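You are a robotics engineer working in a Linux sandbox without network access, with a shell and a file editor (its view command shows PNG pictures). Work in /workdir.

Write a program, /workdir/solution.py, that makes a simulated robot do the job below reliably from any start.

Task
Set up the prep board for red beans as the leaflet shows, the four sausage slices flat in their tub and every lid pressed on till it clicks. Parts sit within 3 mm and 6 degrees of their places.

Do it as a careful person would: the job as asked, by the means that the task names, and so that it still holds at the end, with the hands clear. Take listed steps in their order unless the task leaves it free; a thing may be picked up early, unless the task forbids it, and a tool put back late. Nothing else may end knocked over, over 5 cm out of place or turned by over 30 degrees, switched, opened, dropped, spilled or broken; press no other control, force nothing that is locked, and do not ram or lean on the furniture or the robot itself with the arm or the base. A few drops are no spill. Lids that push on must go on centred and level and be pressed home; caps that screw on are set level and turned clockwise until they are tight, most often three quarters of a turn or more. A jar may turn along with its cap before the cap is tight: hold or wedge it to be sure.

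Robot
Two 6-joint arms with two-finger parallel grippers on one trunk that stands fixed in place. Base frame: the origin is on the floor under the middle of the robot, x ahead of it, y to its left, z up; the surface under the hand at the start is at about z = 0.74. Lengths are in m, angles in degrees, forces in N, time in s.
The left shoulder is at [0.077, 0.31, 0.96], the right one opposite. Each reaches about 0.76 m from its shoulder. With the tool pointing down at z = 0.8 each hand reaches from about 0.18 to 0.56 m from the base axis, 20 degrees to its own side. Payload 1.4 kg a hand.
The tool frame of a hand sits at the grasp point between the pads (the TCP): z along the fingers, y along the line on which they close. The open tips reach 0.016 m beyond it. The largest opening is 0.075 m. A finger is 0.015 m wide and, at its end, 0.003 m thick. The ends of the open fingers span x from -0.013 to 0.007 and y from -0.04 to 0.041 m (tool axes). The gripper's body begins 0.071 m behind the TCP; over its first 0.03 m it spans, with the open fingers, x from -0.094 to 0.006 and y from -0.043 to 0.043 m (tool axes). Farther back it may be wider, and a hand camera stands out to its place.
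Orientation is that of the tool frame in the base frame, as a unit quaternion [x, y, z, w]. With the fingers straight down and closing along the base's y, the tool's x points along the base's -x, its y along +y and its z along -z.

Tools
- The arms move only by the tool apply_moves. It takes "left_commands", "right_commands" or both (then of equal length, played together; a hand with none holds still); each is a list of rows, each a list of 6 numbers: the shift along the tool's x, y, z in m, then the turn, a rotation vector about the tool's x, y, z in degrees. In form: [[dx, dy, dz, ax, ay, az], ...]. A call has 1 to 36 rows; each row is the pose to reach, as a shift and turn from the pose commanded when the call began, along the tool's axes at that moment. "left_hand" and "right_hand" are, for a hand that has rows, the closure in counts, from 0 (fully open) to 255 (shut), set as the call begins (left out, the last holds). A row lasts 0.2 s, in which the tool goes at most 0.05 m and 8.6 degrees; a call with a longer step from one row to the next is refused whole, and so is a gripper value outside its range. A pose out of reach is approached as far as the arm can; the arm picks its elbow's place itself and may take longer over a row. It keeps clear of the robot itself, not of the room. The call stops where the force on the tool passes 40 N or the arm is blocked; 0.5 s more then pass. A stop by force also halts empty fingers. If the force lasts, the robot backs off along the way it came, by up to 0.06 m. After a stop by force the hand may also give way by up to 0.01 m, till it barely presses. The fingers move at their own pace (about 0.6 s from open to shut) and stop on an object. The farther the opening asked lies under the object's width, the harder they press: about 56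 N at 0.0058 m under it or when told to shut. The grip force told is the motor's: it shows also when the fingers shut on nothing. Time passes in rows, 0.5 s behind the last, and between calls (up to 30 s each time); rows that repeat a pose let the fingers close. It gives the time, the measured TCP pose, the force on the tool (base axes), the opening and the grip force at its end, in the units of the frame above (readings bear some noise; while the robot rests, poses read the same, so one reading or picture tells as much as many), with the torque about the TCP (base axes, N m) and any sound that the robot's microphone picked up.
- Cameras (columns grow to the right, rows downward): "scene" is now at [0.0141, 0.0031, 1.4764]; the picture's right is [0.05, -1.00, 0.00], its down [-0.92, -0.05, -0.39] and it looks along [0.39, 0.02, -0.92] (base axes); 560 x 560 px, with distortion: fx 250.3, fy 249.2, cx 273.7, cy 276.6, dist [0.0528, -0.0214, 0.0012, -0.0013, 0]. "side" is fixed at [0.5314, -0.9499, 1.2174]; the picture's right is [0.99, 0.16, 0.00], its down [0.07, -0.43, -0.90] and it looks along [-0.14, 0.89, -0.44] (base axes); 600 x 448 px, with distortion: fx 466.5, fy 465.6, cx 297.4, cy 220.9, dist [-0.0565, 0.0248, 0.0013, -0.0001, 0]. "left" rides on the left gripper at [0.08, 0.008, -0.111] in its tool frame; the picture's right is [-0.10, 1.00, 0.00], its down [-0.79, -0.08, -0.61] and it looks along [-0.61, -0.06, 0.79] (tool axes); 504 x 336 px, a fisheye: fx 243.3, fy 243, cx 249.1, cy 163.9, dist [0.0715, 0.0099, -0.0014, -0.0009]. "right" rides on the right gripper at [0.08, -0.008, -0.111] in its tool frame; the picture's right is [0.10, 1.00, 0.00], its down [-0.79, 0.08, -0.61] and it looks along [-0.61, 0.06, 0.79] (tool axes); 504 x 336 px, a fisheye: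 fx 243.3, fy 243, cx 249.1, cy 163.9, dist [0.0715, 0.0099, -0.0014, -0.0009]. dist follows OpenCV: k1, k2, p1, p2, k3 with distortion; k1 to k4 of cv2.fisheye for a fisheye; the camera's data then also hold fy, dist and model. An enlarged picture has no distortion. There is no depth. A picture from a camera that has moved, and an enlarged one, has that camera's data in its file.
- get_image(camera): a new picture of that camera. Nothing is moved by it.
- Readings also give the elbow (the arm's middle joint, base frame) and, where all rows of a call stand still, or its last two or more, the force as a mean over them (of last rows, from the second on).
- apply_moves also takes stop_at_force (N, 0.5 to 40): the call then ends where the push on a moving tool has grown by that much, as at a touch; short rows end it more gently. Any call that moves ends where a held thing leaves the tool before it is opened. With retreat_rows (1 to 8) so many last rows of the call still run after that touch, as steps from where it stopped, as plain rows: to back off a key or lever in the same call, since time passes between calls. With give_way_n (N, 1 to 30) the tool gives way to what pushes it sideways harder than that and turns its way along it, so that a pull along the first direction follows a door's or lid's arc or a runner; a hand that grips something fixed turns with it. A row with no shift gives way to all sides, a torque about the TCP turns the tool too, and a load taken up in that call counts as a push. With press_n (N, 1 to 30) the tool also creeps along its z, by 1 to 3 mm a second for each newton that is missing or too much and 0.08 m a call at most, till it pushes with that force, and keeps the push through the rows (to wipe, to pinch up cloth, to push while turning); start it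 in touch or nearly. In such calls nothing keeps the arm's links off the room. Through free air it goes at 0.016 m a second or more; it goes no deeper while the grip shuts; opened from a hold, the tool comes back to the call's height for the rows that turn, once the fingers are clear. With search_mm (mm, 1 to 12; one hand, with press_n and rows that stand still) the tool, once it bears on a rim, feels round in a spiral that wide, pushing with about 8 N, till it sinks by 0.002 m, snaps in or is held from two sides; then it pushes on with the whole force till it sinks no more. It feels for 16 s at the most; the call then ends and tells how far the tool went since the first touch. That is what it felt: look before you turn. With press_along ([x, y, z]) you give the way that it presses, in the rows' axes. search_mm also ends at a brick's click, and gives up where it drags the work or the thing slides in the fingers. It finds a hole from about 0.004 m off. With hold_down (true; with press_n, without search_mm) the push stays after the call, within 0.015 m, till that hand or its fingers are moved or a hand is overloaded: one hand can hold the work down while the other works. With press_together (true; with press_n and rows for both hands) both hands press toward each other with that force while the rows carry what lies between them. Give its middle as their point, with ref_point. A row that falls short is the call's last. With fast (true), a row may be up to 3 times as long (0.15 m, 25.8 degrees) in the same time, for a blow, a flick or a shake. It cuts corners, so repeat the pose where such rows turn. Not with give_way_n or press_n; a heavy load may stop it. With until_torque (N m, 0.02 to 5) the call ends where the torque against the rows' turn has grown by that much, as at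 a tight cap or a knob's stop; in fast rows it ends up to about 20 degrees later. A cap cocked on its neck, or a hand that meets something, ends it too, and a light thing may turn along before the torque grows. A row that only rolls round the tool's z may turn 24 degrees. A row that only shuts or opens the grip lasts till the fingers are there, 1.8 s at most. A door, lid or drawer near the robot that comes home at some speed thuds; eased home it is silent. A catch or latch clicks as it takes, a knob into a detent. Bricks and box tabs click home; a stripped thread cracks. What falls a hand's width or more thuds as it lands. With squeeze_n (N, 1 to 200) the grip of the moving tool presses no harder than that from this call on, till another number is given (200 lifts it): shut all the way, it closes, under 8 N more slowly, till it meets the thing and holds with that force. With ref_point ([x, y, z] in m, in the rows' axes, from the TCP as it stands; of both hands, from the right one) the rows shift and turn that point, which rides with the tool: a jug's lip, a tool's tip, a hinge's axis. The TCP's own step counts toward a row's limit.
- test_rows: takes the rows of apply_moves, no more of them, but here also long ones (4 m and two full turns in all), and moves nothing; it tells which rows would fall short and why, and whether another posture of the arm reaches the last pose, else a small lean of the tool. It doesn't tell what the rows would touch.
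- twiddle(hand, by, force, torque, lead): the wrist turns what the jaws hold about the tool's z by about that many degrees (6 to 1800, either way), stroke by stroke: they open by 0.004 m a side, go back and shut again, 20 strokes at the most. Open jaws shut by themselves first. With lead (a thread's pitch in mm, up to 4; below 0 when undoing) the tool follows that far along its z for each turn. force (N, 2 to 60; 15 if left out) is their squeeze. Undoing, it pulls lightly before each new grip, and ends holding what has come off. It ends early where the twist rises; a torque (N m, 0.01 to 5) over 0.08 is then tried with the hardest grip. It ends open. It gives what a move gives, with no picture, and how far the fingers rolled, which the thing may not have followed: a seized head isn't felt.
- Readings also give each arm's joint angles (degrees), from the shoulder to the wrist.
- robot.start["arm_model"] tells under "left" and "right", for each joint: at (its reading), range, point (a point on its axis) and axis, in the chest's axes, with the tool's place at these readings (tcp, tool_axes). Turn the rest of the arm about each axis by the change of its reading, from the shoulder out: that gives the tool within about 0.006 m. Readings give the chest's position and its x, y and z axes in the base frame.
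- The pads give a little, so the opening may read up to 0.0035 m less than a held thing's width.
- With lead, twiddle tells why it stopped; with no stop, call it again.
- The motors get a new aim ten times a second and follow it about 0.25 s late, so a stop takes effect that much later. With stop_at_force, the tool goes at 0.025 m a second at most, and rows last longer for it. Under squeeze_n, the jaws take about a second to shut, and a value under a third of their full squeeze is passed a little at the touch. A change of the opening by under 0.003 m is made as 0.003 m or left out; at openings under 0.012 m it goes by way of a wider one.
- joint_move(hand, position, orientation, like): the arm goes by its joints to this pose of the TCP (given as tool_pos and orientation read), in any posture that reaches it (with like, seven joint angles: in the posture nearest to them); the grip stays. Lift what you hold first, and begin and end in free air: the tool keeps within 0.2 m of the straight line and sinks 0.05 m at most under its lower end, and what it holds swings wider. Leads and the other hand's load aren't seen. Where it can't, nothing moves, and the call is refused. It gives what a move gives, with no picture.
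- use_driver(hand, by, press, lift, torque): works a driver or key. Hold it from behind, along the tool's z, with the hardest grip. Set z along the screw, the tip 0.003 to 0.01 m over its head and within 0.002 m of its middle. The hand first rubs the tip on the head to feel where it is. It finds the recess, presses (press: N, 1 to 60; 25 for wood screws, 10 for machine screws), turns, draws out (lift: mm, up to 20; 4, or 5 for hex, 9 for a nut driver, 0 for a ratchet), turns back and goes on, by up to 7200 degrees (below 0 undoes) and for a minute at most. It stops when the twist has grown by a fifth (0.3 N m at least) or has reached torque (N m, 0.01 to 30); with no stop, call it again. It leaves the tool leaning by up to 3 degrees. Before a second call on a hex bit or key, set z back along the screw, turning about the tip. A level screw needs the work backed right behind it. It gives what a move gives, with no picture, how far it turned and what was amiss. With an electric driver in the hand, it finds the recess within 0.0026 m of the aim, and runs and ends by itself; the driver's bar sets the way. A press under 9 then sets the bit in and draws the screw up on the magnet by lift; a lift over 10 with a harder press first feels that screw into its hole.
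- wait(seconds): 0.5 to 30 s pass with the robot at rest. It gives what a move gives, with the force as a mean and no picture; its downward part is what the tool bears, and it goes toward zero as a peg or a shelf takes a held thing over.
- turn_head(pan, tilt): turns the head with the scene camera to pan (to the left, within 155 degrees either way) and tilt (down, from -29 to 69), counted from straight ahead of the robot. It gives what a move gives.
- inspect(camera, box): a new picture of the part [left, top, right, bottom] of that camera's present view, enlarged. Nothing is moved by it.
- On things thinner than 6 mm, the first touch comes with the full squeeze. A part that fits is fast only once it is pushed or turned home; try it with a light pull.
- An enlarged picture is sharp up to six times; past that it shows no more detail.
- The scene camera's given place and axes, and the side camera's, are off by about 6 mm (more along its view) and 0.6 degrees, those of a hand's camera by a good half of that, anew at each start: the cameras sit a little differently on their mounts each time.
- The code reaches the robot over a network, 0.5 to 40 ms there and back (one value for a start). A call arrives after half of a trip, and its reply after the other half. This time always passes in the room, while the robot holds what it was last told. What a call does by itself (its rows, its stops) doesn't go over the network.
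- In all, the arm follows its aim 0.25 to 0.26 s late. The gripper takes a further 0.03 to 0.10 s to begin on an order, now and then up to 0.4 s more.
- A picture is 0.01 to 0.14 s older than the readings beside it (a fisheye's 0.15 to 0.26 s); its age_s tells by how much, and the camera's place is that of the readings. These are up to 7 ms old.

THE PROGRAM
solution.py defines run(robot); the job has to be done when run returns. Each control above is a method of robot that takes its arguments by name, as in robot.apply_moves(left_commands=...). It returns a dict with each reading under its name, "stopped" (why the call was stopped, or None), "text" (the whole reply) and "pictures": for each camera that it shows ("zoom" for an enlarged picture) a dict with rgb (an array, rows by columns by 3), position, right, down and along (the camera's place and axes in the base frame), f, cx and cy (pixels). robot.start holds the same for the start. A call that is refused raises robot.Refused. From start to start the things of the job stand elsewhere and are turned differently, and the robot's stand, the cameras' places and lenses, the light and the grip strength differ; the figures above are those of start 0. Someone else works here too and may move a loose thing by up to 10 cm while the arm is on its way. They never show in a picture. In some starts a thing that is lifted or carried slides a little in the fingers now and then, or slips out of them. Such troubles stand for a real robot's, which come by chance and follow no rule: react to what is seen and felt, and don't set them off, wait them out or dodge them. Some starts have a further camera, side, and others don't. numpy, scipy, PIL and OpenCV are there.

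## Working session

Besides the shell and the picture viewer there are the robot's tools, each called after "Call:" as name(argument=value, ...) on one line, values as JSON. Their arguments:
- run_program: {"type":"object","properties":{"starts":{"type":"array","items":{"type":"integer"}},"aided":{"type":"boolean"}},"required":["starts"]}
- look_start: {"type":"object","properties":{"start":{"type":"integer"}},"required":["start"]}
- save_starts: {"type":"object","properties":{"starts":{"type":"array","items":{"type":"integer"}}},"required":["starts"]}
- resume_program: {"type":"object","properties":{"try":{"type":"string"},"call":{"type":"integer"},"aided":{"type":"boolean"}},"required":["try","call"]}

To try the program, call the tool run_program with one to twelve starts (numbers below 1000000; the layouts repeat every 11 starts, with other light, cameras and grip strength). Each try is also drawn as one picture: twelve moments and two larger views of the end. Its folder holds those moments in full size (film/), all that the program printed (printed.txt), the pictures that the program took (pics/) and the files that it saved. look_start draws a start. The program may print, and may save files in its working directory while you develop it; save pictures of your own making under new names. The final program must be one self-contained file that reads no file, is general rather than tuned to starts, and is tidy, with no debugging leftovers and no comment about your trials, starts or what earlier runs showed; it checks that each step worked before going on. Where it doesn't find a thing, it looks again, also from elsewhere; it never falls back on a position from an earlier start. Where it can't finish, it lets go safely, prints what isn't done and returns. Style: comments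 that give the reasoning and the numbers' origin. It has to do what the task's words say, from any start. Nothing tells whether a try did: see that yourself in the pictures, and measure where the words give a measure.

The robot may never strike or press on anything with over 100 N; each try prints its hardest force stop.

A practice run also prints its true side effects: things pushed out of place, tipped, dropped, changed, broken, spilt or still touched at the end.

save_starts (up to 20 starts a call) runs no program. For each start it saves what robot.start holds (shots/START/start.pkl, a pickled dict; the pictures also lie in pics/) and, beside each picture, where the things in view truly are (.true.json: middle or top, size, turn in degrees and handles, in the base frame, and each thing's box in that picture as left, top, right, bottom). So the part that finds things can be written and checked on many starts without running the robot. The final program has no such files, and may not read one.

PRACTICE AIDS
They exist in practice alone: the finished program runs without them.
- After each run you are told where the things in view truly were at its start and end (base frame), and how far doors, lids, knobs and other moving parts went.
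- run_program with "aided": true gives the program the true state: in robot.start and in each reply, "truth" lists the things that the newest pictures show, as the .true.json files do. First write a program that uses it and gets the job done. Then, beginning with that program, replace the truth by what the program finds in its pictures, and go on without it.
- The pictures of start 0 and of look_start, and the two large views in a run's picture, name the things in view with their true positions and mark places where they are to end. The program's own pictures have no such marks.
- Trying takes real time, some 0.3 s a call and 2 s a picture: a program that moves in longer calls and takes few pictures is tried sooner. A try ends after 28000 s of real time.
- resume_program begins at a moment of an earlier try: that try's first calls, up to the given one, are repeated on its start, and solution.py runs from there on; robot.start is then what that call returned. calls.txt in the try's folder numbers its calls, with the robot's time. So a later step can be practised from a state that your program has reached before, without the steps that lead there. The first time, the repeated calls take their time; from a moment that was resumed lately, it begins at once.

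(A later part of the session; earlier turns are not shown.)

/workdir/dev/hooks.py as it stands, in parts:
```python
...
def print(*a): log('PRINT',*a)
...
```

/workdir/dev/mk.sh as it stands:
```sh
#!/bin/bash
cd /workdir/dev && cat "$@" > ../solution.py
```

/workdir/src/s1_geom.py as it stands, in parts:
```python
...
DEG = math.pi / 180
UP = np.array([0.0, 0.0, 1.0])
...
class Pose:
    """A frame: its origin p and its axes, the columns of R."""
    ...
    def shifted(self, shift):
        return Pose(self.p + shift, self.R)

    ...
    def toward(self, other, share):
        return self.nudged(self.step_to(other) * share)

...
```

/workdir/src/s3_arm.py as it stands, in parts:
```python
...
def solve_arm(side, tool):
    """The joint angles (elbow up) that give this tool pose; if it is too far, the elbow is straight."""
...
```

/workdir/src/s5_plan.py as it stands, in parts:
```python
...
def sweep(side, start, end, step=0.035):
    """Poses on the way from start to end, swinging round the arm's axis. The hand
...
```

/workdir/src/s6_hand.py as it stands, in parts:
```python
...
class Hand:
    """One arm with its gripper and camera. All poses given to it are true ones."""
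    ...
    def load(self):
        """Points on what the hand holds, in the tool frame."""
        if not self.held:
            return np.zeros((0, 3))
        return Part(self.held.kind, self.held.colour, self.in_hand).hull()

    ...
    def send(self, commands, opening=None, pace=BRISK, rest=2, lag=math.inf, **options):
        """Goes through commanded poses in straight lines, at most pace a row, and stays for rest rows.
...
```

View /workdir/pics/m.png

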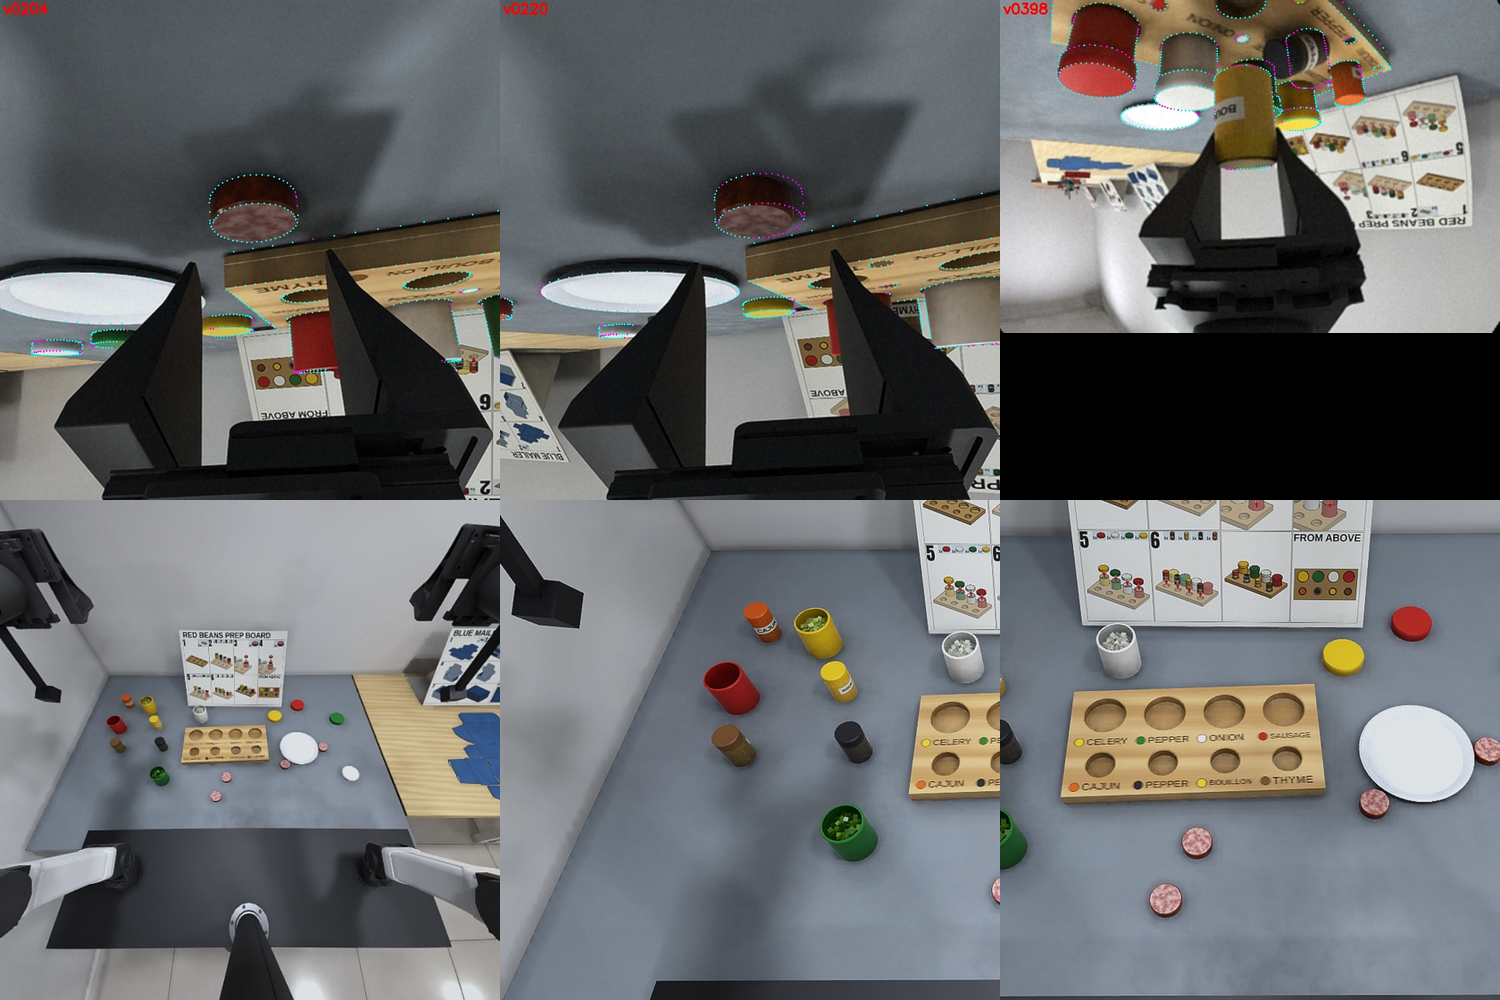

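```bash
cd /workdir/dev; cat > x8.py <<'E'
import pickle
np.set_printoptions(precision=3,suppress=True,linewidth=200)
def run(robot):
    R=pickle.load(open('/workdir/runs/029_start46/rec.pkl','rb'))
    a,b=[Pose(r[2],r[3]) for r in R if r[0] in (396,397)]
    h=Hand(robot,'left'); h.command=a
    def jar():
        T=robot.get_image(camera='scene').get('truth',[])
        return [(t['centre'],t.get('tilt')) for t in T if 'jar' in t['name'] and 'thyme' not in t['name']]
    print(jar())
    way=sweep('left',a,b)
    for p in [a]+way: print(p.p,np.degrees(solve_arm('left',p)).round(0))
    for dz,pace in ((0,.01),(0,.02),(0,.035)):
        h.send([p.shifted(dz*UP) for p in way],pace=pace); print(dz,pace,jar())
        h.send([p.shifted(dz*UP) for p in way[::-1]]+[a],pace=.01)
E
./mk.sh ../src/s*.py x8.py
```

```text
(no output)
```

Call:
resume_program(try="029_start46", call=396, aided=true)

```text
start 46: the program ran to its end; ended at 737 s after 14 calls; force stops 0; side effects: pb bouillon jar is still touched; picture: runs/030_start46/film.png
truly, at the start (base frame, m): prep board middle [0.431, -0.012, 0.751], turned -176.0 degrees; celery tub middle [0.343, 0.364, 0.77], turned 56.0 degrees; pepper tub middle [0.366, 0.14, 0.77], turned -16.0 degrees; onion tub middle [0.707, 0.389, 0.77], turned -75.0 degrees; sausage tub middle [0.49, 0.407, 0.77], turned -149.0 degrees; cajun seasoning jar middle [0.476, 0.198, 0.768], turned -157.0 degrees; black pepper jar middle [0.76, 0.238, 0.768], turned -154.0 degrees; bouillon jar middle [0.668, 0.069, 0.768], turned -45.0 degrees; thyme jar middle [0.639, 0.278, 0.768], turned -116.0 degrees; thick sausage slice middle [0.516, -0.517, 0.746], turned 40.0 degrees; thick sausage slice middle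 [0.664, -0.119, 0.746], turned 72.0 degrees; thick sausage slice middle [0.617, -0.29, 0.746], turned 154.0 degrees; thick sausage slice middle [0.304, -0.309, 0.746], turned 83.0 degrees; tub lid middle [0.563, -0.445, 0.747], turned 89.0 degrees; tub lid middle [0.735, -0.446, 0.747], turned -49.0 degrees; tub lid middle [0.393, -0.471, 0.747], turned 68.0 degrees
truly, at the end (base frame, m): prep board middle [0.431, -0.012, 0.751], turned -176.0 degrees; celery tub middle [0.554, -0.045, 0.778], turned -41.0 degrees; pepper tub middle [0.474, -0.05, 0.778], turned -60.0 degrees; onion tub middle [0.393, -0.057, 0.778], turned -129.0 degrees; sausage tub middle [0.314, -0.061, 0.778], turned -168.0 degrees; cajun seasoning jar middle [0.539, 0.024, 0.778], turned 148.0 degrees; black pepper jar middle [0.458, 0.022, 0.778], turned 149.0 degrees; bouillon jar middle [0.663, 0.069, 0.852], turned -45.0 degrees; thyme jar middle [0.639, 0.278, 0.768], turned -116.0 degrees; thick sausage slice middle [0.314, -0.062, 0.796], turned 107.0 degrees; thick sausage slice middle [0.314, -0.064, 0.771], turned 109.0 degrees; thick sausage slice middle [0.314, -0.063, 0.783], turned -173.0 degrees; thick sausage slice middle [0.315, -0.062, 0.758], turned 68.0 degrees; tub lid middle [0.554, -0.045, 0.807], turned 142.0 degrees; tub lid middle [0.474, -0.05, 0.807], turned -6.0 degrees; tub lid middle [0.393, -0.057, 0.807], turned 101.0 degrees
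[([0.548, 0.033, 0.776], 0), ([0.469, 0.027, 0.776], 0), ([0.671, 0.067, 0.867], 1)]
[0.67  0.072 0.874] [-19.  69.  29.  39.   3.  -4.]
[0.638 0.059 0.874] [-22.  57.  52.  27.   3.  -4.]
[0.606 0.048 0.874] [-24.  50.  66.  21.   3.  -4.]
[0.574 0.039 0.874] [-26.  44.  77.  16.   4.  -4.]
[0.542 0.032 0.875] [-28.  38.  86.  12.   4.  -4.]
[0.51  0.027 0.875] [-30.  33.  95.   9.   4.  -4.]
[0.479 0.024 0.875] [-32.  28. 103.   6.   4.  -3.]
[0.448 0.023 0.875] [-34.  23. 110.   3.   4.  -3.]
[0.418 0.024 0.875] [-36.  18. 117.   1.   4.  -3.]
[0.388 0.027 0.875] [-38.  14. 123.  -0.   4.  -3.]
0 0.01 [([0.548, 0.033, 0.776], 0), ([0.469, 0.027, 0.776], 0), ([0.387, 0.021, 0.858], 1)]
0 0.02 [([0.539, 0.024, 0.778], 55), ([0.469, 0.027, 0.776], 0), ([0.387, 0.021, 0.858], 1)]
0 0.035 [([0.539, 0.024, 0.778], 60), ([0.458, 0.022, 0.778], 58), ([0.387, 0.021, 0.856], 1)]
```

```bash
cd /workdir/runs; ls 030_start46/film; tail -15 030_start46/calls.txt | tr '\n' ';'; python3 -c "
from PIL import Image; import glob
print([Image.open(f).size for f in sorted(glob.glob('030_start46/film/*'))[:2]])"
```

```text
00_0s.png
01_35s.png
02_82s.png
03_108s.png
04_145s.png
05_209s.png
06_267s.png
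07_371s.png
08_469s.png
09_578s.png
10_717s.png
11_737s.png
396 694.9 s apply_moves;397 694.9 s get_image;398 702.7 s apply_moves;399 703.4 s apply_moves;400 703.4 s get_image;401 711.2 s apply_moves;402 712.3 s apply_moves;403 716.8 s apply_moves;404 716.8 s get_image;405 724.9 s apply_moves;406 725.8 s apply_moves;407 728.5 s apply_moves;408 728.5 s get_image;409 736.3 s apply_moves;410 737.2 s apply_moves;[(640, 400), (640, 400)]
```

```bash
cd /workdir/dev; cat > x8.py <<'E'
import pickle
np.set_printoptions(precision=3,suppress=True,linewidth=200)
def run(robot):
    R=pickle.load(open('/workdir/runs/029_start46/rec.pkl','rb'))
    a,b=[Pose(r[2],r[3]) for r in R if r[0] in (396,397)]
    h=Hand(robot,'left'); h.command=a
    def jar():
        T=robot.get_image(camera='scene').get('truth',[])
        return {t['name'][:5]:(t['centre'][2],t.get('tilt')) for t in T if 'jar' in t['name'] and 'thyme' not in t['name']}
    def paced(way,step):
        out=[]
        for p,q in zip(way,way[1:]):
            n=math.ceil(np.abs(solve_arm('left',p)-solve_arm('left',q)).max()/(step*DEG)*4)
            out+=[p.toward(q,(i+1)/n) for i in range(n)]
        return out[3::4]+out[-1:]
    way=[a]+sweep('left',a,b)
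    def q(p): return np.degrees(solve_arm('left',p)).round(0)[1:4]
    # static heights along the way
    for p in way[1:6:2]:
        h.send(paced([h.command,p],2)); print('static',p.p,(h.reading.p-p.p)*1e3,jar()['bouil'])
    h.send(paced([h.command,a],2))
    step=2.5
    for dz in (0,-.005,-.01,-.014,-.018,-.022):
        h.send([a.shifted(dz*UP)],pace=.005)
        h.send(paced([p.shifted(dz*UP) for p in way],step)); J=jar(); print(step,dz,J)
        h.send([b]); h.send(paced(way[::-1],3))
        if J['black'][1]>5: break
E
./mk.sh ../src/s*.py x8.py
```

```text
(no output)
```

Call:
resume_program(try="029_start46", call=396, aided=true)

```text
start 46: the program ran to its end; ended at 829 s after 43 calls; force stops 0; side effects: pb bouillon jar is still touched; picture: runs/031_start46/film.png
truly, at the start (base frame, m): prep board middle [0.431, -0.012, 0.751], turned -176.0 degrees; celery tub middle [0.343, 0.364, 0.77], turned 56.0 degrees; pepper tub middle [0.366, 0.14, 0.77], turned -16.0 degrees; onion tub middle [0.707, 0.389, 0.77], turned -75.0 degrees; sausage tub middle [0.49, 0.407, 0.77], turned -149.0 degrees; cajun seasoning jar middle [0.476, 0.198, 0.768], turned -157.0 degrees; black pepper jar middle [0.76, 0.238, 0.768], turned -154.0 degrees; bouillon jar middle [0.668, 0.069, 0.768], turned -45.0 degrees; thyme jar middle [0.639, 0.278, 0.768], turned -116.0 degrees; thick sausage slice middle [0.516, -0.517, 0.746], turned 40.0 degrees; thick sausage slice middle [0.664, -0.119, 0.746], turned 72.0 degrees; thick sausage slice middle [0.617, -0.29, 0.746], turned 154.0 degrees; thick sausage slice middle [0.304, -0.309, 0.746], turned 83.0 degrees; tub lid middle [0.563, -0.445, 0.747], turned 89.0 degrees; tub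 lid middle [0.735, -0.446, 0.747], turned -49.0 degrees; tub lid middle [0.393, -0.471, 0.747], turned 68.0 degrees
truly, at the end (base frame, m): prep board middle [0.431, -0.012, 0.751], turned -176.0 degrees; celery tub middle [0.554, -0.045, 0.778], turned -41.0 degrees; pepper tub middle [0.474, -0.05, 0.778], turned -60.0 degrees; onion tub middle [0.393, -0.057, 0.778], turned -129.0 degrees; sausage tub middle [0.314, -0.061, 0.778], turned -168.0 degrees; cajun seasoning jar middle [0.543, 0.03, 0.779], turned 152.0 degrees; black pepper jar middle [0.469, 0.027, 0.776], turned 166.0 degrees; bouillon jar middle [0.664, 0.066, 0.857], turned -53.0 degrees; thyme jar middle [0.639, 0.278, 0.768], turned -116.0 degrees; tub lid middle [0.554, -0.045, 0.807], turned 142.0 degrees; tub lid middle [0.474, -0.05, 0.807], turned -6.0 degrees; tub lid middle [0.393, -0.057, 0.807], turned 101.0 degrees; tub lid middle [0.314, -0.061, 0.807], turned 92.0 degrees; leaflet middle [0.811, -0.043, 0.873], turned -91.0 degrees; small foam plate middle [0.477, -0.296, 0.745], turned -90.0 degrees
static [0.638 0.059 0.874] [-1.352  1.289 -6.017] (0.854, 1)
static [0.574 0.039 0.874] [-0.633  0.866 -4.551] (0.855, 1)
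static [0.51  0.027 0.875] [-0.315  1.226 -3.886] (0.856, 1)
2.5 0 {'cajun': (0.776, 0), 'black': (0.776, 0), 'bouil': (0.857, 1)}
2.5 -0.005 {'cajun': (0.776, 0), 'black': (0.776, 0), 'bouil': (0.852, 1)}
2.5 -0.01 {'cajun': (0.776, 0), 'black': (0.776, 0), 'bouil': (0.847, 1)}
2.5 -0.014 {'cajun': (0.776, 0), 'black': (0.776, 0), 'bouil': (0.843, 1)}
2.5 -0.018 {'cajun': (0.776, 0), 'black': (0.776, 0), 'bouil': (0.839, 1)}
2.5 -0.022 {'cajun': (0.779, 15), 'black': (0.776, 0), 'bouil': (0.835, 1)}
```

```bash
cd /workdir; wc -l src/*.py; ls dev runs
```

```text
    98 src/s1_geom.py
   476 src/s2_vision.py
   203 src/s3_arm.py
   322 src/s4_find.py
   404 src/s5_plan.py
   263 src/s6_hand.py
   413 src/s7_job.py
  2179 total
dev:
a1.py
a10.py
a11.py
a12.py
a13.py
a14.py
a15.py
a16.py
a17.py
a18.py
a19.py
a2.py
a20.py
a21.py
a22.py
a23.py
a24.py
a25.py
a26.py
a27.py
a28.py
a3.py
a4.py
a5.py
a6.py
a7.py
a8.py
a9.py
base0.py
cal3.pkl
e1.py
e2.py
e3.py
e4.py
ed.py
hooks.py
k1.py
k7.txt
km4.txt
lay.pkl
lay0.pkl
lib.py
mk.sh
mont.py
o0.txt
o1.txt
rect.npy
rep.py
sm.py
t1.py
t2.py
x0.py
x1.py
x2.py
x3.py
x4.py
x5.py
x6.py
x7.py
x8.py

runs:
002_start0
003_start0
004_start3
005_start0
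006_start0
006_start1
006_start10
006_start2
006_start3
006_start4
006_start5
006_start6
006_start7
006_start8
006_start9
007_start2
008_start2
009_start7
010_start7
011_start7
012_start7
013_start7
014_start7
015_start3
015_start7
016_start3
017_start12
017_start20
018_start12
018_start20
019_start12
020_start0
021_start12
022_start12
023_start11
023_start12
023_start16
023_start21
024_start16
025_start16
026_start16
027_start16
028_start11
028_start21
028_start33
028_start34
028_start35
029_start11
029_start16
029_start40
029_start41
029_start42
029_start43
029_start45
029_start46
030_start46
031_start46
```

```bash
cd /workdir; cat src/s1_geom.py src/s2_vision.py
```

```text
import collections
import copy
import functools
import itertools
import math

import cv2
import numpy as np
from scipy.spatial.transform import Rotation

# ---------------------------------------------------------------------------
# Geometry
# ---------------------------------------------------------------------------

DEG = math.pi / 180
UP = np.array([0.0, 0.0, 1.0])
TABLE_Z = 0.74


def rot_x(a):
    c, s = math.cos(a), math.sin(a)
    return np.array([[1, 0, 0], [0, c, -s], [0, s, c]])


def rot_y(a):
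    c, s = math.cos(a), math.sin(a)
    return np.array([[c, 0, s], [0, 1, 0], [-s, 0, c]])


def rot_z(a):
    c, s = math.cos(a), math.sin(a)
    return np.array([[c, -s, 0], [s, c, 0], [0, 0, 1]])


def rot(vector):
    return cv2.Rodrigues(np.asarray(vector, float))[0]


def rotvec(matrix):
    return Rotation.from_matrix(matrix).as_rotvec()


def norm(v):
    return np.linalg.norm(v, axis=-1)


def unit(v):
    return v / (norm(v)[..., None] + 1e-12)


def wrap(angle):
    return (angle + math.pi) % (2 * math.pi) - math.pi


def swing(a, b):
    """The shortest rotation that turns the unit vector a into b."""
    axis = np.cross(a, b)
    return rot(unit(axis) * math.atan2(norm(axis), a @ b))


class Pose:
    """A frame: its origin p and its axes, the columns of R."""

    def __init__(self, p=(0, 0, 0), R=None):
        self.p = np.array(p, float)
        self.R = np.eye(3) if R is None else np.array(R, float)

    def __matmul__(self, other):
        return Pose(self.p + self.R @ other.p, self.R @ other.R)

    def inverse(self):
        return Pose(-self.R.T @ self.p, self.R.T)

    def world(self, points):
        return np.asarray(points) @ self.R.T + self.p

    def local(self, points):
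        return (np.asarray(points) - self.p) @ self.R

    def shifted(self, shift):
        return Pose(self.p + shift, self.R)

    def nudged(self, step):
        """Shifted by step[:3] and turned about its origin by step[3:], in the outer axes."""
        return Pose(self.p + step[:3], rot(step[3:]) @ self.R)

    def step_to(self, other):
        return np.r_[other.p - self.p, rotvec(other.R @ self.R.T)]

    def toward(self, other, share):
        return self.nudged(self.step_to(other) * share)

    @property
    def lean(self):
        """The angle between its z axis and the vertical."""
        return math.acos(min(1.0, max(-1.0, self.R[2, 2])))


# ---------------------------------------------------------------------------
# Pictures
# ---------------------------------------------------------------------------

# A tone is a log colour on three axes: brightness, red against green, yellow
# against blue. Exposure and colour cast cancel in the difference of two tones.
TONE_AXES = np.array([[0.3, 0.3, 0.3], [0.71, -0.71, 0], [0.41, 0.41, -0.82]], np.float32)
# Each surface's tone less the table's, on top and on an upright side, as measured in pictures.
TONES = {name: np.array(pair) for name, pair in {
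    'table': ((0, 0, 0), (0, 0, 0)),
    'wood': ((0.13, 0.16, 0.44), (-0.6, 0.17, 0.45)),
    'recess': ((-0.1, 0.2, 0.49), (-0.55, 0.25, 0.6)),
    'red': ((-0.5, 0.95, 0.65), (-0.9, 0.9, 0.6)),
    'green': ((-0.55, -0.55, 0.33), (-1.0, -0.47, 0.25)),
    'yellow': ((-0.07, 0.12, 1.2), (-0.48, 0.17, 1.0)),
    'white': ((0.42, 0.04, 0.07), (0.05, 0.03, 0.07)),
    'orange': ((-0.36, 0.55, 1.12), (-0.66, 0.5, 0.85)),
    'black': ((-0.93, 0.02, 0.01), (-1.0, 0.07, 0.13)),
    'brown': ((-0.43, 0.28, 0.57), (-0.75, 0.18, 0.45)),
    'meat': ((0.17, 0.21, 0.19), (-0.85, 0.45, 0.4)),
}.items()}
DARKER = np.array([-0.6, 0, 0])


def tone(rgb):
    return np.log(rgb + 12) @ TONE_AXES.T


class View:
    """One picture with its lens and the pose of its camera."""

    def __init__(self, picture, pose=None):
        self.rgb = np.ascontiguousarray(picture['rgb'])
        self.size = np.array(self.rgb.shape[1::-1])
        self.focal = np.array([picture['f'], picture.get('fy', picture['f'])])
        self.centre = np.array([picture['cx'], picture['cy']])
        self.model = picture.get('model')
        self.dist = picture.get('dist')
        axes = np.array([picture['right'], picture['down'], picture['along']]).T
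        self.stated = Pose(picture['position'], Rotation.from_matrix(axes).as_matrix())
        self.pose = pose or self.stated
        self.smooth = cv2.GaussianBlur(self.rgb.astype(np.float32), (0, 0), 0.7)
        self.tones = tone(self.smooth)
        self.usable = np.ones(self.rgb.shape[:2], np.float32)
        # What an edge counts for if its contrast is not the expected one.
        self.leniency = 0.0

    def project(self, points):
        c = self.pose.local(points)
        if self.model == 'fisheye':
            r = norm(c[..., :2]) + 1e-12
            t = np.arctan2(r, c[..., 2])
            bent = t * (1 + sum(k * t ** (2 * i + 2) for i, k in enumerate(self.dist)))
            xy = c[..., :2] * (np.where(t < 1.5, bent, 3.0) / r)[..., None]
        else:
            xy = c[..., :2] / np.maximum(c[..., 2:], 1e-3)
            if self.model == 'radial':
                k1, k2, p1, p2, k3 = self.dist
                x, y = xy[..., 0], xy[..., 1]
                r2 = np.minimum(x * x + y * y, 2.5)
                gain = 1 + k1 * r2 + k2 * r2 ** 2 + k3 * r2 ** 3
                xy = np.stack([x * gain + 2 * p1 * x * y + p2 * (r2 + 2 * x * x),
                               y * gain + p1 * (r2 + 2 * y * y) + 2 * p2 * x * y], -1)
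        return xy * self.focal + self.centre

    def on_plane(self, pixels, z):
        """Where the rays through pixels of an undistorted picture meet the height z."""
        xy = (np.asarray(pixels, float) - self.centre) / self.focal
        rays = np.concatenate([xy, np.ones_like(xy[..., :1])], -1) @ self.pose.R.T
        return self.pose.p + rays * ((z - self.pose.p[2]) / np.minimum(rays[..., 2:], -1e-3))

    def sample(self, image, pixels):
        """Values of an image of this picture's size at pixels; zero outside of it."""
        flat = np.clip(pixels, -1e4, 1e4).reshape(-1, 2).astype(np.float32)
        count = len(flat)
        # cv2.remap takes its points as rows of limited length.
        grid = np.zeros((count // 1024 + 1, 1024, 2), np.float32)
        grid.reshape(-1, 2)[:count] = flat
        values = cv2.remap(image, grid, None, cv2.INTER_LINEAR, borderValue=0)
        return values.reshape(-1, *image.shape[2:])[:count].reshape(
            *pixels.shape[:-1], *image.shape[2:])

    def hide(self, points, margin):
        """Leaves the convex hull of these points, and margin pixels round it, unused."""
        pixels = np.clip(self.project(points), -3000, 3000).astype(np.int32)
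        hull = cv2.convexHull(pixels)
        cv2.fillConvexPoly(self.usable, hull, 0)
        cv2.polylines(self.usable, [hull], True, 0, max(1, int(2 * margin)))


# ---------------------------------------------------------------------------
# The things and their outlines
# ---------------------------------------------------------------------------

class Edges:
    """Points on outlines, each with its tangent, its outward normal and the
    tones on its inner and outer side (NaN: whatever lies behind)."""

    def __init__(self, points, tangents, normals, inner, outer=None):
        shape = np.shape(points)
        self.points = np.array(points, float)
        self.tangents = np.broadcast_to(tangents, shape).astype(float)
        self.normals = np.broadcast_to(normals, shape).astype(float)
        self.inner = np.broadcast_to(inner, shape).astype(float)
        self.outer = np.broadcast_to(np.nan if outer is None else outer, shape).astype(float)

    def fields(self):
        return self.points, self.tangents, self.normals, self.inner, self.outer

    def __getitem__(self, keep):
        return Edges(*(f[keep] for f in self.fields()))

    def placed(self, pose):
        return Edges(pose.world(self.points), self.tangents @ pose.R.T,
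                     self.normals @ pose.R.T, self.inner, self.outer)

    @staticmethod
    def join(parts):
        return Edges(*(np.concatenate(f) for f in zip(*(p.fields() for p in parts))))


def ring(count):
    """Unit radials and tangents round the z axis."""
    a = (np.arange(count) + 0.5) * 2 * math.pi / count
    radial = np.c_[np.cos(a), np.sin(a), np.zeros(count)]
    return radial, np.cross(UP, radial)


def line(a, b, count, trim=0.06):
    share = np.linspace(trim, 1 - trim, count)[:, None]
    return np.asarray(a) * (1 - share) + np.asarray(b) * share


def slab(origin, direction, low, high):
    """The stretch of origin + t * direction that lies between low and high."""
    direction = np.where(np.abs(direction) < 1e-12, 1e-12, direction)
    a, b = (low - origin) / direction, (high - origin) / direction
    return np.minimum(a, b), np.maximum(a, b)


# Radius, height and the radius of the rounded edges, measured in enlarged pictures.
SHAPES = {
    'tub': (0.027, 0.060, 0.001), 'jar': (0.018, 0.056, 0.001),
    'lid': (0.0303, 0.014, 0.0012), 'slice': (0.0188, 0.012, 0.0012),
    'plate': (0.075, 0.010, 0.0),
}
TUB_BORE, TUB_FLOOR = 0.0243, 0.004
PLATE_FLOOR = 0.004
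# How far a lid reaches down over its tub's rim, lying loose and pressed home.
LID_RESTING, LID_HOME = 0.0055, 0.008


class Part:
    """A round thing. Its pose is that of the middle of its underside."""

    def __init__(self, kind, colour, pose):
        self.kind, self.colour, self.pose = kind, colour, pose
        self.radius, self.height, self.rounding = SHAPES[kind]
        self.top_tone, self.side_tone = TONES[colour]
        self.doubt = None
        self.mishaps = collections.Counter()  # by the hand's side and tilt

    def __str__(self):
        return 'sausage slice' if self.kind == 'slice' else f'{self.colour} {self.kind}'

    @property
    def top(self):
        return self.pose.world([0, 0, self.height])

    @property
    def middle(self):
        return self.pose.world([0, 0, self.height / 2])

    def hull(self, grow=0.0):
        radial = ring(20)[0] * (self.radius + grow)
        return self.pose.world(np.r_[radial - grow * UP, radial + (self.height + grow) * UP])

    def crossing(self, starts, directions, grow=0.0):
        """Where the lines starts + t * directions enter and leave it."""
        o, d = self.pose.local(starts), directions @ self.pose.R
        a = (d[:, :2] ** 2).sum(1) + 1e-12
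        b = (o[:, :2] * d[:, :2]).sum(1)
        disc = b * b - a * ((o[:, :2] ** 2).sum(1) - (self.radius + grow) ** 2)
        root = np.sqrt(np.maximum(disc, 0))
        low, high = slab(o[:, 2], d[:, 2], -grow, self.height + grow)
        enter, leave = np.maximum((-b - root) / a, low), np.minimum((-b + root) / a, high)
        return enter, np.where(disc > 0, leave, enter - 1)

    def edges(self, eye):
        e = self.pose.local(eye)
        radial, tangent = ring(48)
        if self.kind == 'plate':
            return Edges(radial * self.radius + UP * self.height, tangent, radial, self.top_tone).placed(self.pose)
        facing = radial @ e > self.radius
        parts = []
        for z, outward in ((self.height, 1), (0.0, -1)):
            # A rounded edge is a torus: its outline lies beside its core,
            # square to the line of sight.
            core = radial * (self.radius - self.rounding) + UP * (z - outward * self.rounding)
            normal = unit(np.cross(tangent, e - core))
            normal *= np.sign(((radial + outward * UP) * normal).sum(1))[:, None]
            end_seen = outward * (e[2] - z) > 0
            top_seen = end_seen and outward > 0
            parts.append(Edges(core + normal * self.rounding, tangent, normal,
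                               self.top_tone if top_seen else self.side_tone)[facing != end_seen])
        reach = norm(e[:2])
        if reach > self.radius * 1.05:
            for sign in (1, -1):
                side = rot_z(math.atan2(e[1], e[0]) + sign * math.acos(self.radius / reach))[:, 0]
                foot = side * self.radius
                parts.append(Edges(line(foot, foot + UP * self.height, int(self.height / 0.004), 0.15),
                                   UP, side, self.side_tone))
        if e[2] > self.height + 0.01:
            if self.kind == 'tub':
                parts.append(Edges(radial * TUB_BORE + UP * self.height, tangent, radial,
                                   self.top_tone + DARKER, self.top_tone)[radial @ unit(e * (1, 1, 0)) > -0.5])
            if self.kind in ('slice', 'lid'):
                parts.append(Edges(radial * (self.radius - self.rounding) + UP * self.height,
                                   tangent, radial, self.top_tone, self.side_tone)[facing])
        return Edges.join(parts).placed(self.pose)


class Board:
    """The prep board. Its pose is that of the middle of its top face; x runs
    along its rows as the leaflet reads, y from the jars' row to the tubs'.
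    The measures come from a rectified picture of it."""

    kind = 'board'
    HALF = np.array([0.165, 0.082])
    THICKNESS = 0.022
    DEPTH = 0.014
    CHAMFER = 0.0015
    COLUMNS = (-0.12, -0.04, 0.04, 0.12)
    # Each row: its y, its recesses' radius, the y of its colour dots, the leaflet's colours.
    ROWS = {'tub': (0.042, 0.0278, -0.002, ('yellow', 'green', 'white', 'red')),
            'jar': (-0.036, 0.0188, -0.069, ('orange', 'black', 'yellow', 'brown'))}
    DOT_OFFSET, DOT_RADIUS = -0.0295, 0.006

    def __init__(self, pose):
        self.pose = pose
        self.top_tone, self.side_tone = TONES['wood']
        # All else is mapped from it, the arms included.
        self.doubt = on_table(0.0005, 0.1 * DEG)

    def __str__(self):
        return 'prep board'

    def seat(self, part):
        """The middle of the floor of the part's recess."""
        y, _, _, colours = self.ROWS[part.kind]
        return self.pose.world([self.COLUMNS[colours.index(part.colour)], y, -self.DEPTH])

    def crossing(self, starts, directions, grow=0.0):
        low, high = slab(self.pose.local(starts), directions @ self.pose.R,
                         np.r_[-self.HALF, -self.THICKNESS] - grow, np.r_[self.HALF, 0] + grow)
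        return low.max(1), high.min(1)

    def edges(self, eye):
        e = self.pose.local(eye)
        parts = []
        corners = [np.r_[self.HALF * s, 0] for s in ((1, 1), (-1, 1), (-1, -1), (1, -1))]
        for a, b in zip(corners, corners[1:] + corners[:1]):
            along = unit(b - a)
            out = np.cross(along, UP)
            points = line(a, b, int(norm(b - a) / 0.006), 0.02)
            side_shown = (e - a) @ out / e[2]
            if side_shown < -0.03:
                parts.append(Edges(points, along, out, self.top_tone))
            elif side_shown > 0.15:
                parts.append(Edges(points, along, out, self.top_tone, self.side_tone))
                parts.append(Edges(points[::2] - UP * self.THICKNESS, along, out, self.side_tone))
        radial, tangent = ring(32)
        dot_radial, dot_tangent = ring(10)
        for y, radius, dot_y, colours in self.ROWS.values():
            for x, colour in zip(self.COLUMNS, colours):
                centre = np.array([x, y, 0])
                bore = centre + radial * radius - UP * self.CHAMFER
                slope = ((e - bore) * radial).sum(1) / e[2]
                parts.append(Edges(bore, tangent, radial, TONES['recess'][1],
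                                   self.top_tone)[slope < -0.15])
                # On the near side the chamfer's lower edge is the outline up to
                # a view of 45 degrees, then its upper edge.
                near = np.where(slope[:, None] > 1, bore + (radial + UP) * self.CHAMFER, bore)
                parts.append(Edges(near, tangent, radial, TONES['recess'][0],
                                   self.top_tone)[slope > 0.15])
                dot = np.array([x + self.DOT_OFFSET, dot_y, 0]) + dot_radial * self.DOT_RADIUS
                parts.append(Edges(dot, dot_tangent, dot_radial, TONES[colour][0], self.top_tone))
        return Edges.join(parts).placed(self.pose)


def visible_edges(thing, others, eye):
    """The thing's outline without what the others hide, and with what lies behind it."""
    edges = thing.edges(eye)
    to_eye = unit(eye - edges.points)
    keep = np.ones(len(to_eye), bool)
    behind = np.zeros((len(keep), 3))
    nearest = np.full(len(keep), -np.inf)
    for other in others:
        if other is thing:
            continue
        # A thing that stands on another is not hidden by it, hence the shrunk board.
        enter, leave = other.crossing(edges.points, to_eye, -0.001 if other.kind == 'board' else 0.001)
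        hit = leave > enter
        hides = hit & (leave > 0.003)
        if (thing.kind, other.kind) == ('slice', 'tub'):
            # What lies in a tub shows through its mouth.
            exits = other.pose.local(edges.points + leave[:, None] * to_eye)
            hides &= (enter > 0) | (norm(exits[:, :2]) > TUB_BORE - 0.001)
        keep &= ~hides
        backdrop = hit & (leave > nearest)
        behind[backdrop] = other.top_tone
        nearest[backdrop] = leave[backdrop]
    edges.outer = np.where(np.isnan(edges.outer), behind, edges.outer)
    return edges[keep]


# ---------------------------------------------------------------------------
# Fitting outlines to a picture
# ---------------------------------------------------------------------------

class Trace:
    """The outlines of some things as a view should show them."""

    def __init__(self, view, things, others):
        self.view = view
        parts = [visible_edges(t, others, view.pose.p) for t in things]
        edges = Edges.join(parts)
        owner = np.concatenate([np.full(len(p.points), i) for i, p in enumerate(parts)])
        pixels = view.project(edges.points)
        shown = ((pixels > -15) & (pixels < view.size + 15)).all(1)
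        edges, self.owner, self.pixels = edges[shown], owner[shown], pixels[shown]
        self.points = edges.points
        moved = np.stack([view.project(self.points + 1e-4 * axis) for axis in np.eye(3)], -1)
        jacobian = (moved - self.pixels[..., None]) / 1e-4
        along = unit(np.einsum('nij,nj->ni', jacobian, edges.tangents))
        across = along[:, ::-1] * [1, -1]
        outward = np.einsum('ni,nij,nj->n', across, jacobian, edges.normals)
        self.across = across * np.where(outward < 0, -1, 1)[:, None]
        # How far an edge moves across itself in the picture as its point moves in space.
        self.gain = np.einsum('ni,nij->nj', self.across, jacobian)
        # Shadows change the brightness only, so where the hue differs, it counts for little.
        contrast = edges.inner - edges.outer
        self.weights = np.ones_like(contrast)
        self.weights[:, 0] = np.interp(norm(contrast[:, 1:]), (0.2, 0.5), (1.0, 0.3))
        contrast = contrast * self.weights
        # Where both sides are much alike, shading decides which is the brighter.
        self.either_way = norm(contrast) < 0.2
        self.direction = np.where(self.either_way[:, None], (1.0, 0, 0), unit(contrast))
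        self.contrast = np.clip(norm(contrast), 0.25, 0.6)

    def best_shift(self, reach):
        """The shift of all outlines, within reach pixels, that lays them best on the picture."""
        view = self.view
        step = max(1.0, reach / 12)
        tones = cv2.GaussianBlur(view.tones, (0, 0), 0.7 * step)
        grid = np.arange(-12, 13) * reach / 12
        shifts = np.stack(np.meshgrid(grid, grid), -1).reshape(-1, 2)
        pick = slice(None, None, len(self.pixels) // 400 + 1)
        at = self.pixels[pick] + shifts[:, None]
        gap = self.across[pick] * (1.2 * step + 1)
        change = (view.sample(tones, at - gap) - view.sample(tones, at + gap)) * self.weights[pick]
        usable = view.sample(view.usable, at - gap) * view.sample(view.usable, at + gap) > 0.99
        response = (change * self.direction[pick]).sum(-1)
        stray = norm(change - response[..., None] * self.direction[pick])
        response = np.where(self.either_way[pick], 0.7 * np.abs(response), response)
        score = np.clip((response - 0.5 * stray) / self.contrast[pick], 0, 1)
        total = np.where(usable, score, 0.15).sum(1) * (1 - 0.1 * (norm(shifts) / reach) ** 2)
        return shifts[np.argmax(total)]

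    def measure(self, reach):
        """For each point: how far out the picture's edge lies (pixels), how
        clear that edge is (0 to 1), and whether the point is in view at all."""
        view = self.view
        pitch, half = 0.5, 3
        count = int(reach / pitch) + 2 * half
        offsets = np.arange(-count, count + 1) * pitch
        at = self.pixels[:, None] + offsets[:, None] * self.across[:, None]
        usable = view.sample(view.usable, at) > 0.99
        usable = usable[:, :-2 * half] & usable[:, 2 * half:]
        tones, colours = view.sample(view.tones, at), view.sample(view.smooth, at)
        change = (tones[:, :-2 * half] - tones[:, 2 * half:]) * self.weights[:, None]
        offsets = offsets[half:-half]
        response = np.einsum('nkc,nc->nk', change, self.direction)
        stray = norm(change - response[..., None] * self.direction[:, None])
        response = np.where(self.either_way[:, None], np.abs(response), response)
        response = np.maximum(response - 0.3 * stray, view.leniency * norm(change)) * usable / self.contrast[:, None]
        liking = np.sqrt(response) * np.exp(-0.5 * (offsets / (1.2 * reach)) ** 2)
        peak = (response[:, 1:-1] >= response[:, :-2]) & (response[:, 1:-1] >= response[:, 2:])
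        liking[:, 1:-1] *= peak
        best = np.argmax(liking[:, half:-half], 1) + half
        rows = np.arange(len(best))
        # The edge is found in log colour, but placed in plain colour, where blur doesn't shift it.
        window = best[:, None] + np.arange(-half, half + 1)
        slope = (colours[:, :-2 * half] - colours[:, 2 * half:])[rows[:, None], window]
        strength = np.einsum('nkc,nc->nk', slope, unit(slope[:, half]))
        strength = np.maximum(strength - 0.65 * strength.max(1, keepdims=True), 0) + 1e-9
        found = (strength * offsets[window]).sum(1) / strength.sum(1)
        clear = np.clip((response[rows, best] - 0.1) / 0.35, 0, 1) * (liking[rows, best] > 0)
        clear *= usable[rows[:, None], window].all(1)
        return found, clear, usable[:, len(offsets) // 2]


def spread(shift, turn):
    """A pose's covariance from its standard deviations along and about the base axes."""
    sigmas = np.r_[np.broadcast_to(shift, 3), np.broadcast_to(turn, 3)]
    return np.diag(np.maximum(sigmas, 1e-6) ** 2)


def on_table(shift, yaw=0.0):
    return spread((shift, shift, 0), (0, 0, yaw))


FIXED = spread(0, 0)


class Fit:
    """Moves the view's camera and the things till their outlines lie on the picture.

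    doubts gives the covariance of each thing's pose, camera_doubt that of the
    camera's. They start up to reach (an angle) from where they belong. Afterwards
    support tells for each thing the share of its outline in view that lies on an
    edge, and seen the share of it that is in view."""

    def __init__(self, view, doubts, others, camera_doubt=FIXED, reach=1.5 * DEG):
        self.view, self.things, self.others = view, list(doubts), others
        self.movers = [view] + self.things
        self.priors = [m.pose for m in self.movers]
        self.stiffness = [np.linalg.inv(d) for d in [camera_doubt] + list(doubts.values())]
        pixels = reach * view.focal[0]
        if pixels > 7:
            trace = self.trace()
            if len(trace.pixels):
                found = trace.across @ trace.best_shift(pixels)
                self.solve(trace, found, np.ones(len(found)), 20.0)
        for window in (max(6.0, 0.4 * pixels), max(4.0, 0.2 * pixels), 3.0, 2.0, 2.0):
            trace = self.trace()
            found, clear, in_view = trace.measure(window)
            left = self.solve(trace, found, clear, 0.3 * window)
        count = len(self.things)
        on_edge = np.bincount(trace.owner, (clear > 0.2) & (np.abs(left) < 1.2), count)
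        shown = np.bincount(trace.owner, in_view, count)
        self.support = dict(zip(self.things, on_edge / np.maximum(shown, 8)))
        self.seen = {thing: points / len(thing.edges(view.pose.p).points) for thing, points in zip(self.things, shown)}
        self.points_on_edge = int(on_edge.sum())
        self.overall = on_edge.sum() / max(shown.sum(), 1)

    def trace(self):
        return Trace(self.view, self.things, self.others)

    def solve(self, trace, found, clear, tolerance):
        """One robust Gauss-Newton step; returns what is left of each edge's offset."""
        size = 6 * len(self.movers)
        jacobian = np.zeros((len(found), size))
        stiffness, pull = np.zeros((size, size)), np.zeros(size)
        for i, mover in enumerate(self.movers):
            rows, sign = (slice(None), -1) if i == 0 else (trace.owner == i - 1, 1)
            block = slice(6 * i, 6 * i + 6)
            gain = sign * trace.gain[rows]
            jacobian[rows, block] = np.c_[gain, np.cross(trace.points[rows] - mover.pose.p, gain)]
            stiffness[block, block] = self.stiffness[i]
            pull[block] = self.stiffness[i] @ mover.pose.step_to(self.priors[i])
        left = found
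        for scale in (2.0, 1.4, 1.0, 1.0):
            # Neighbouring points err together, so each counts as if a whole pixel uncertain.
            weighted = jacobian.T * (clear / (1 + (left / (scale * tolerance)) ** 2))
            information = weighted @ jacobian + stiffness
            step = np.linalg.solve(information, weighted @ found + pull)
            left = found - jacobian @ step
        for i, mover in enumerate(self.movers):
            mover.pose = mover.pose.nudged(step[6 * i:6 * i + 6])
        covariance = np.linalg.inv(information)
        self.doubt = {m: covariance[6 * i:6 * i + 6, 6 * i:6 * i + 6]
                      for i, m in enumerate(self.movers)}
        return left
```

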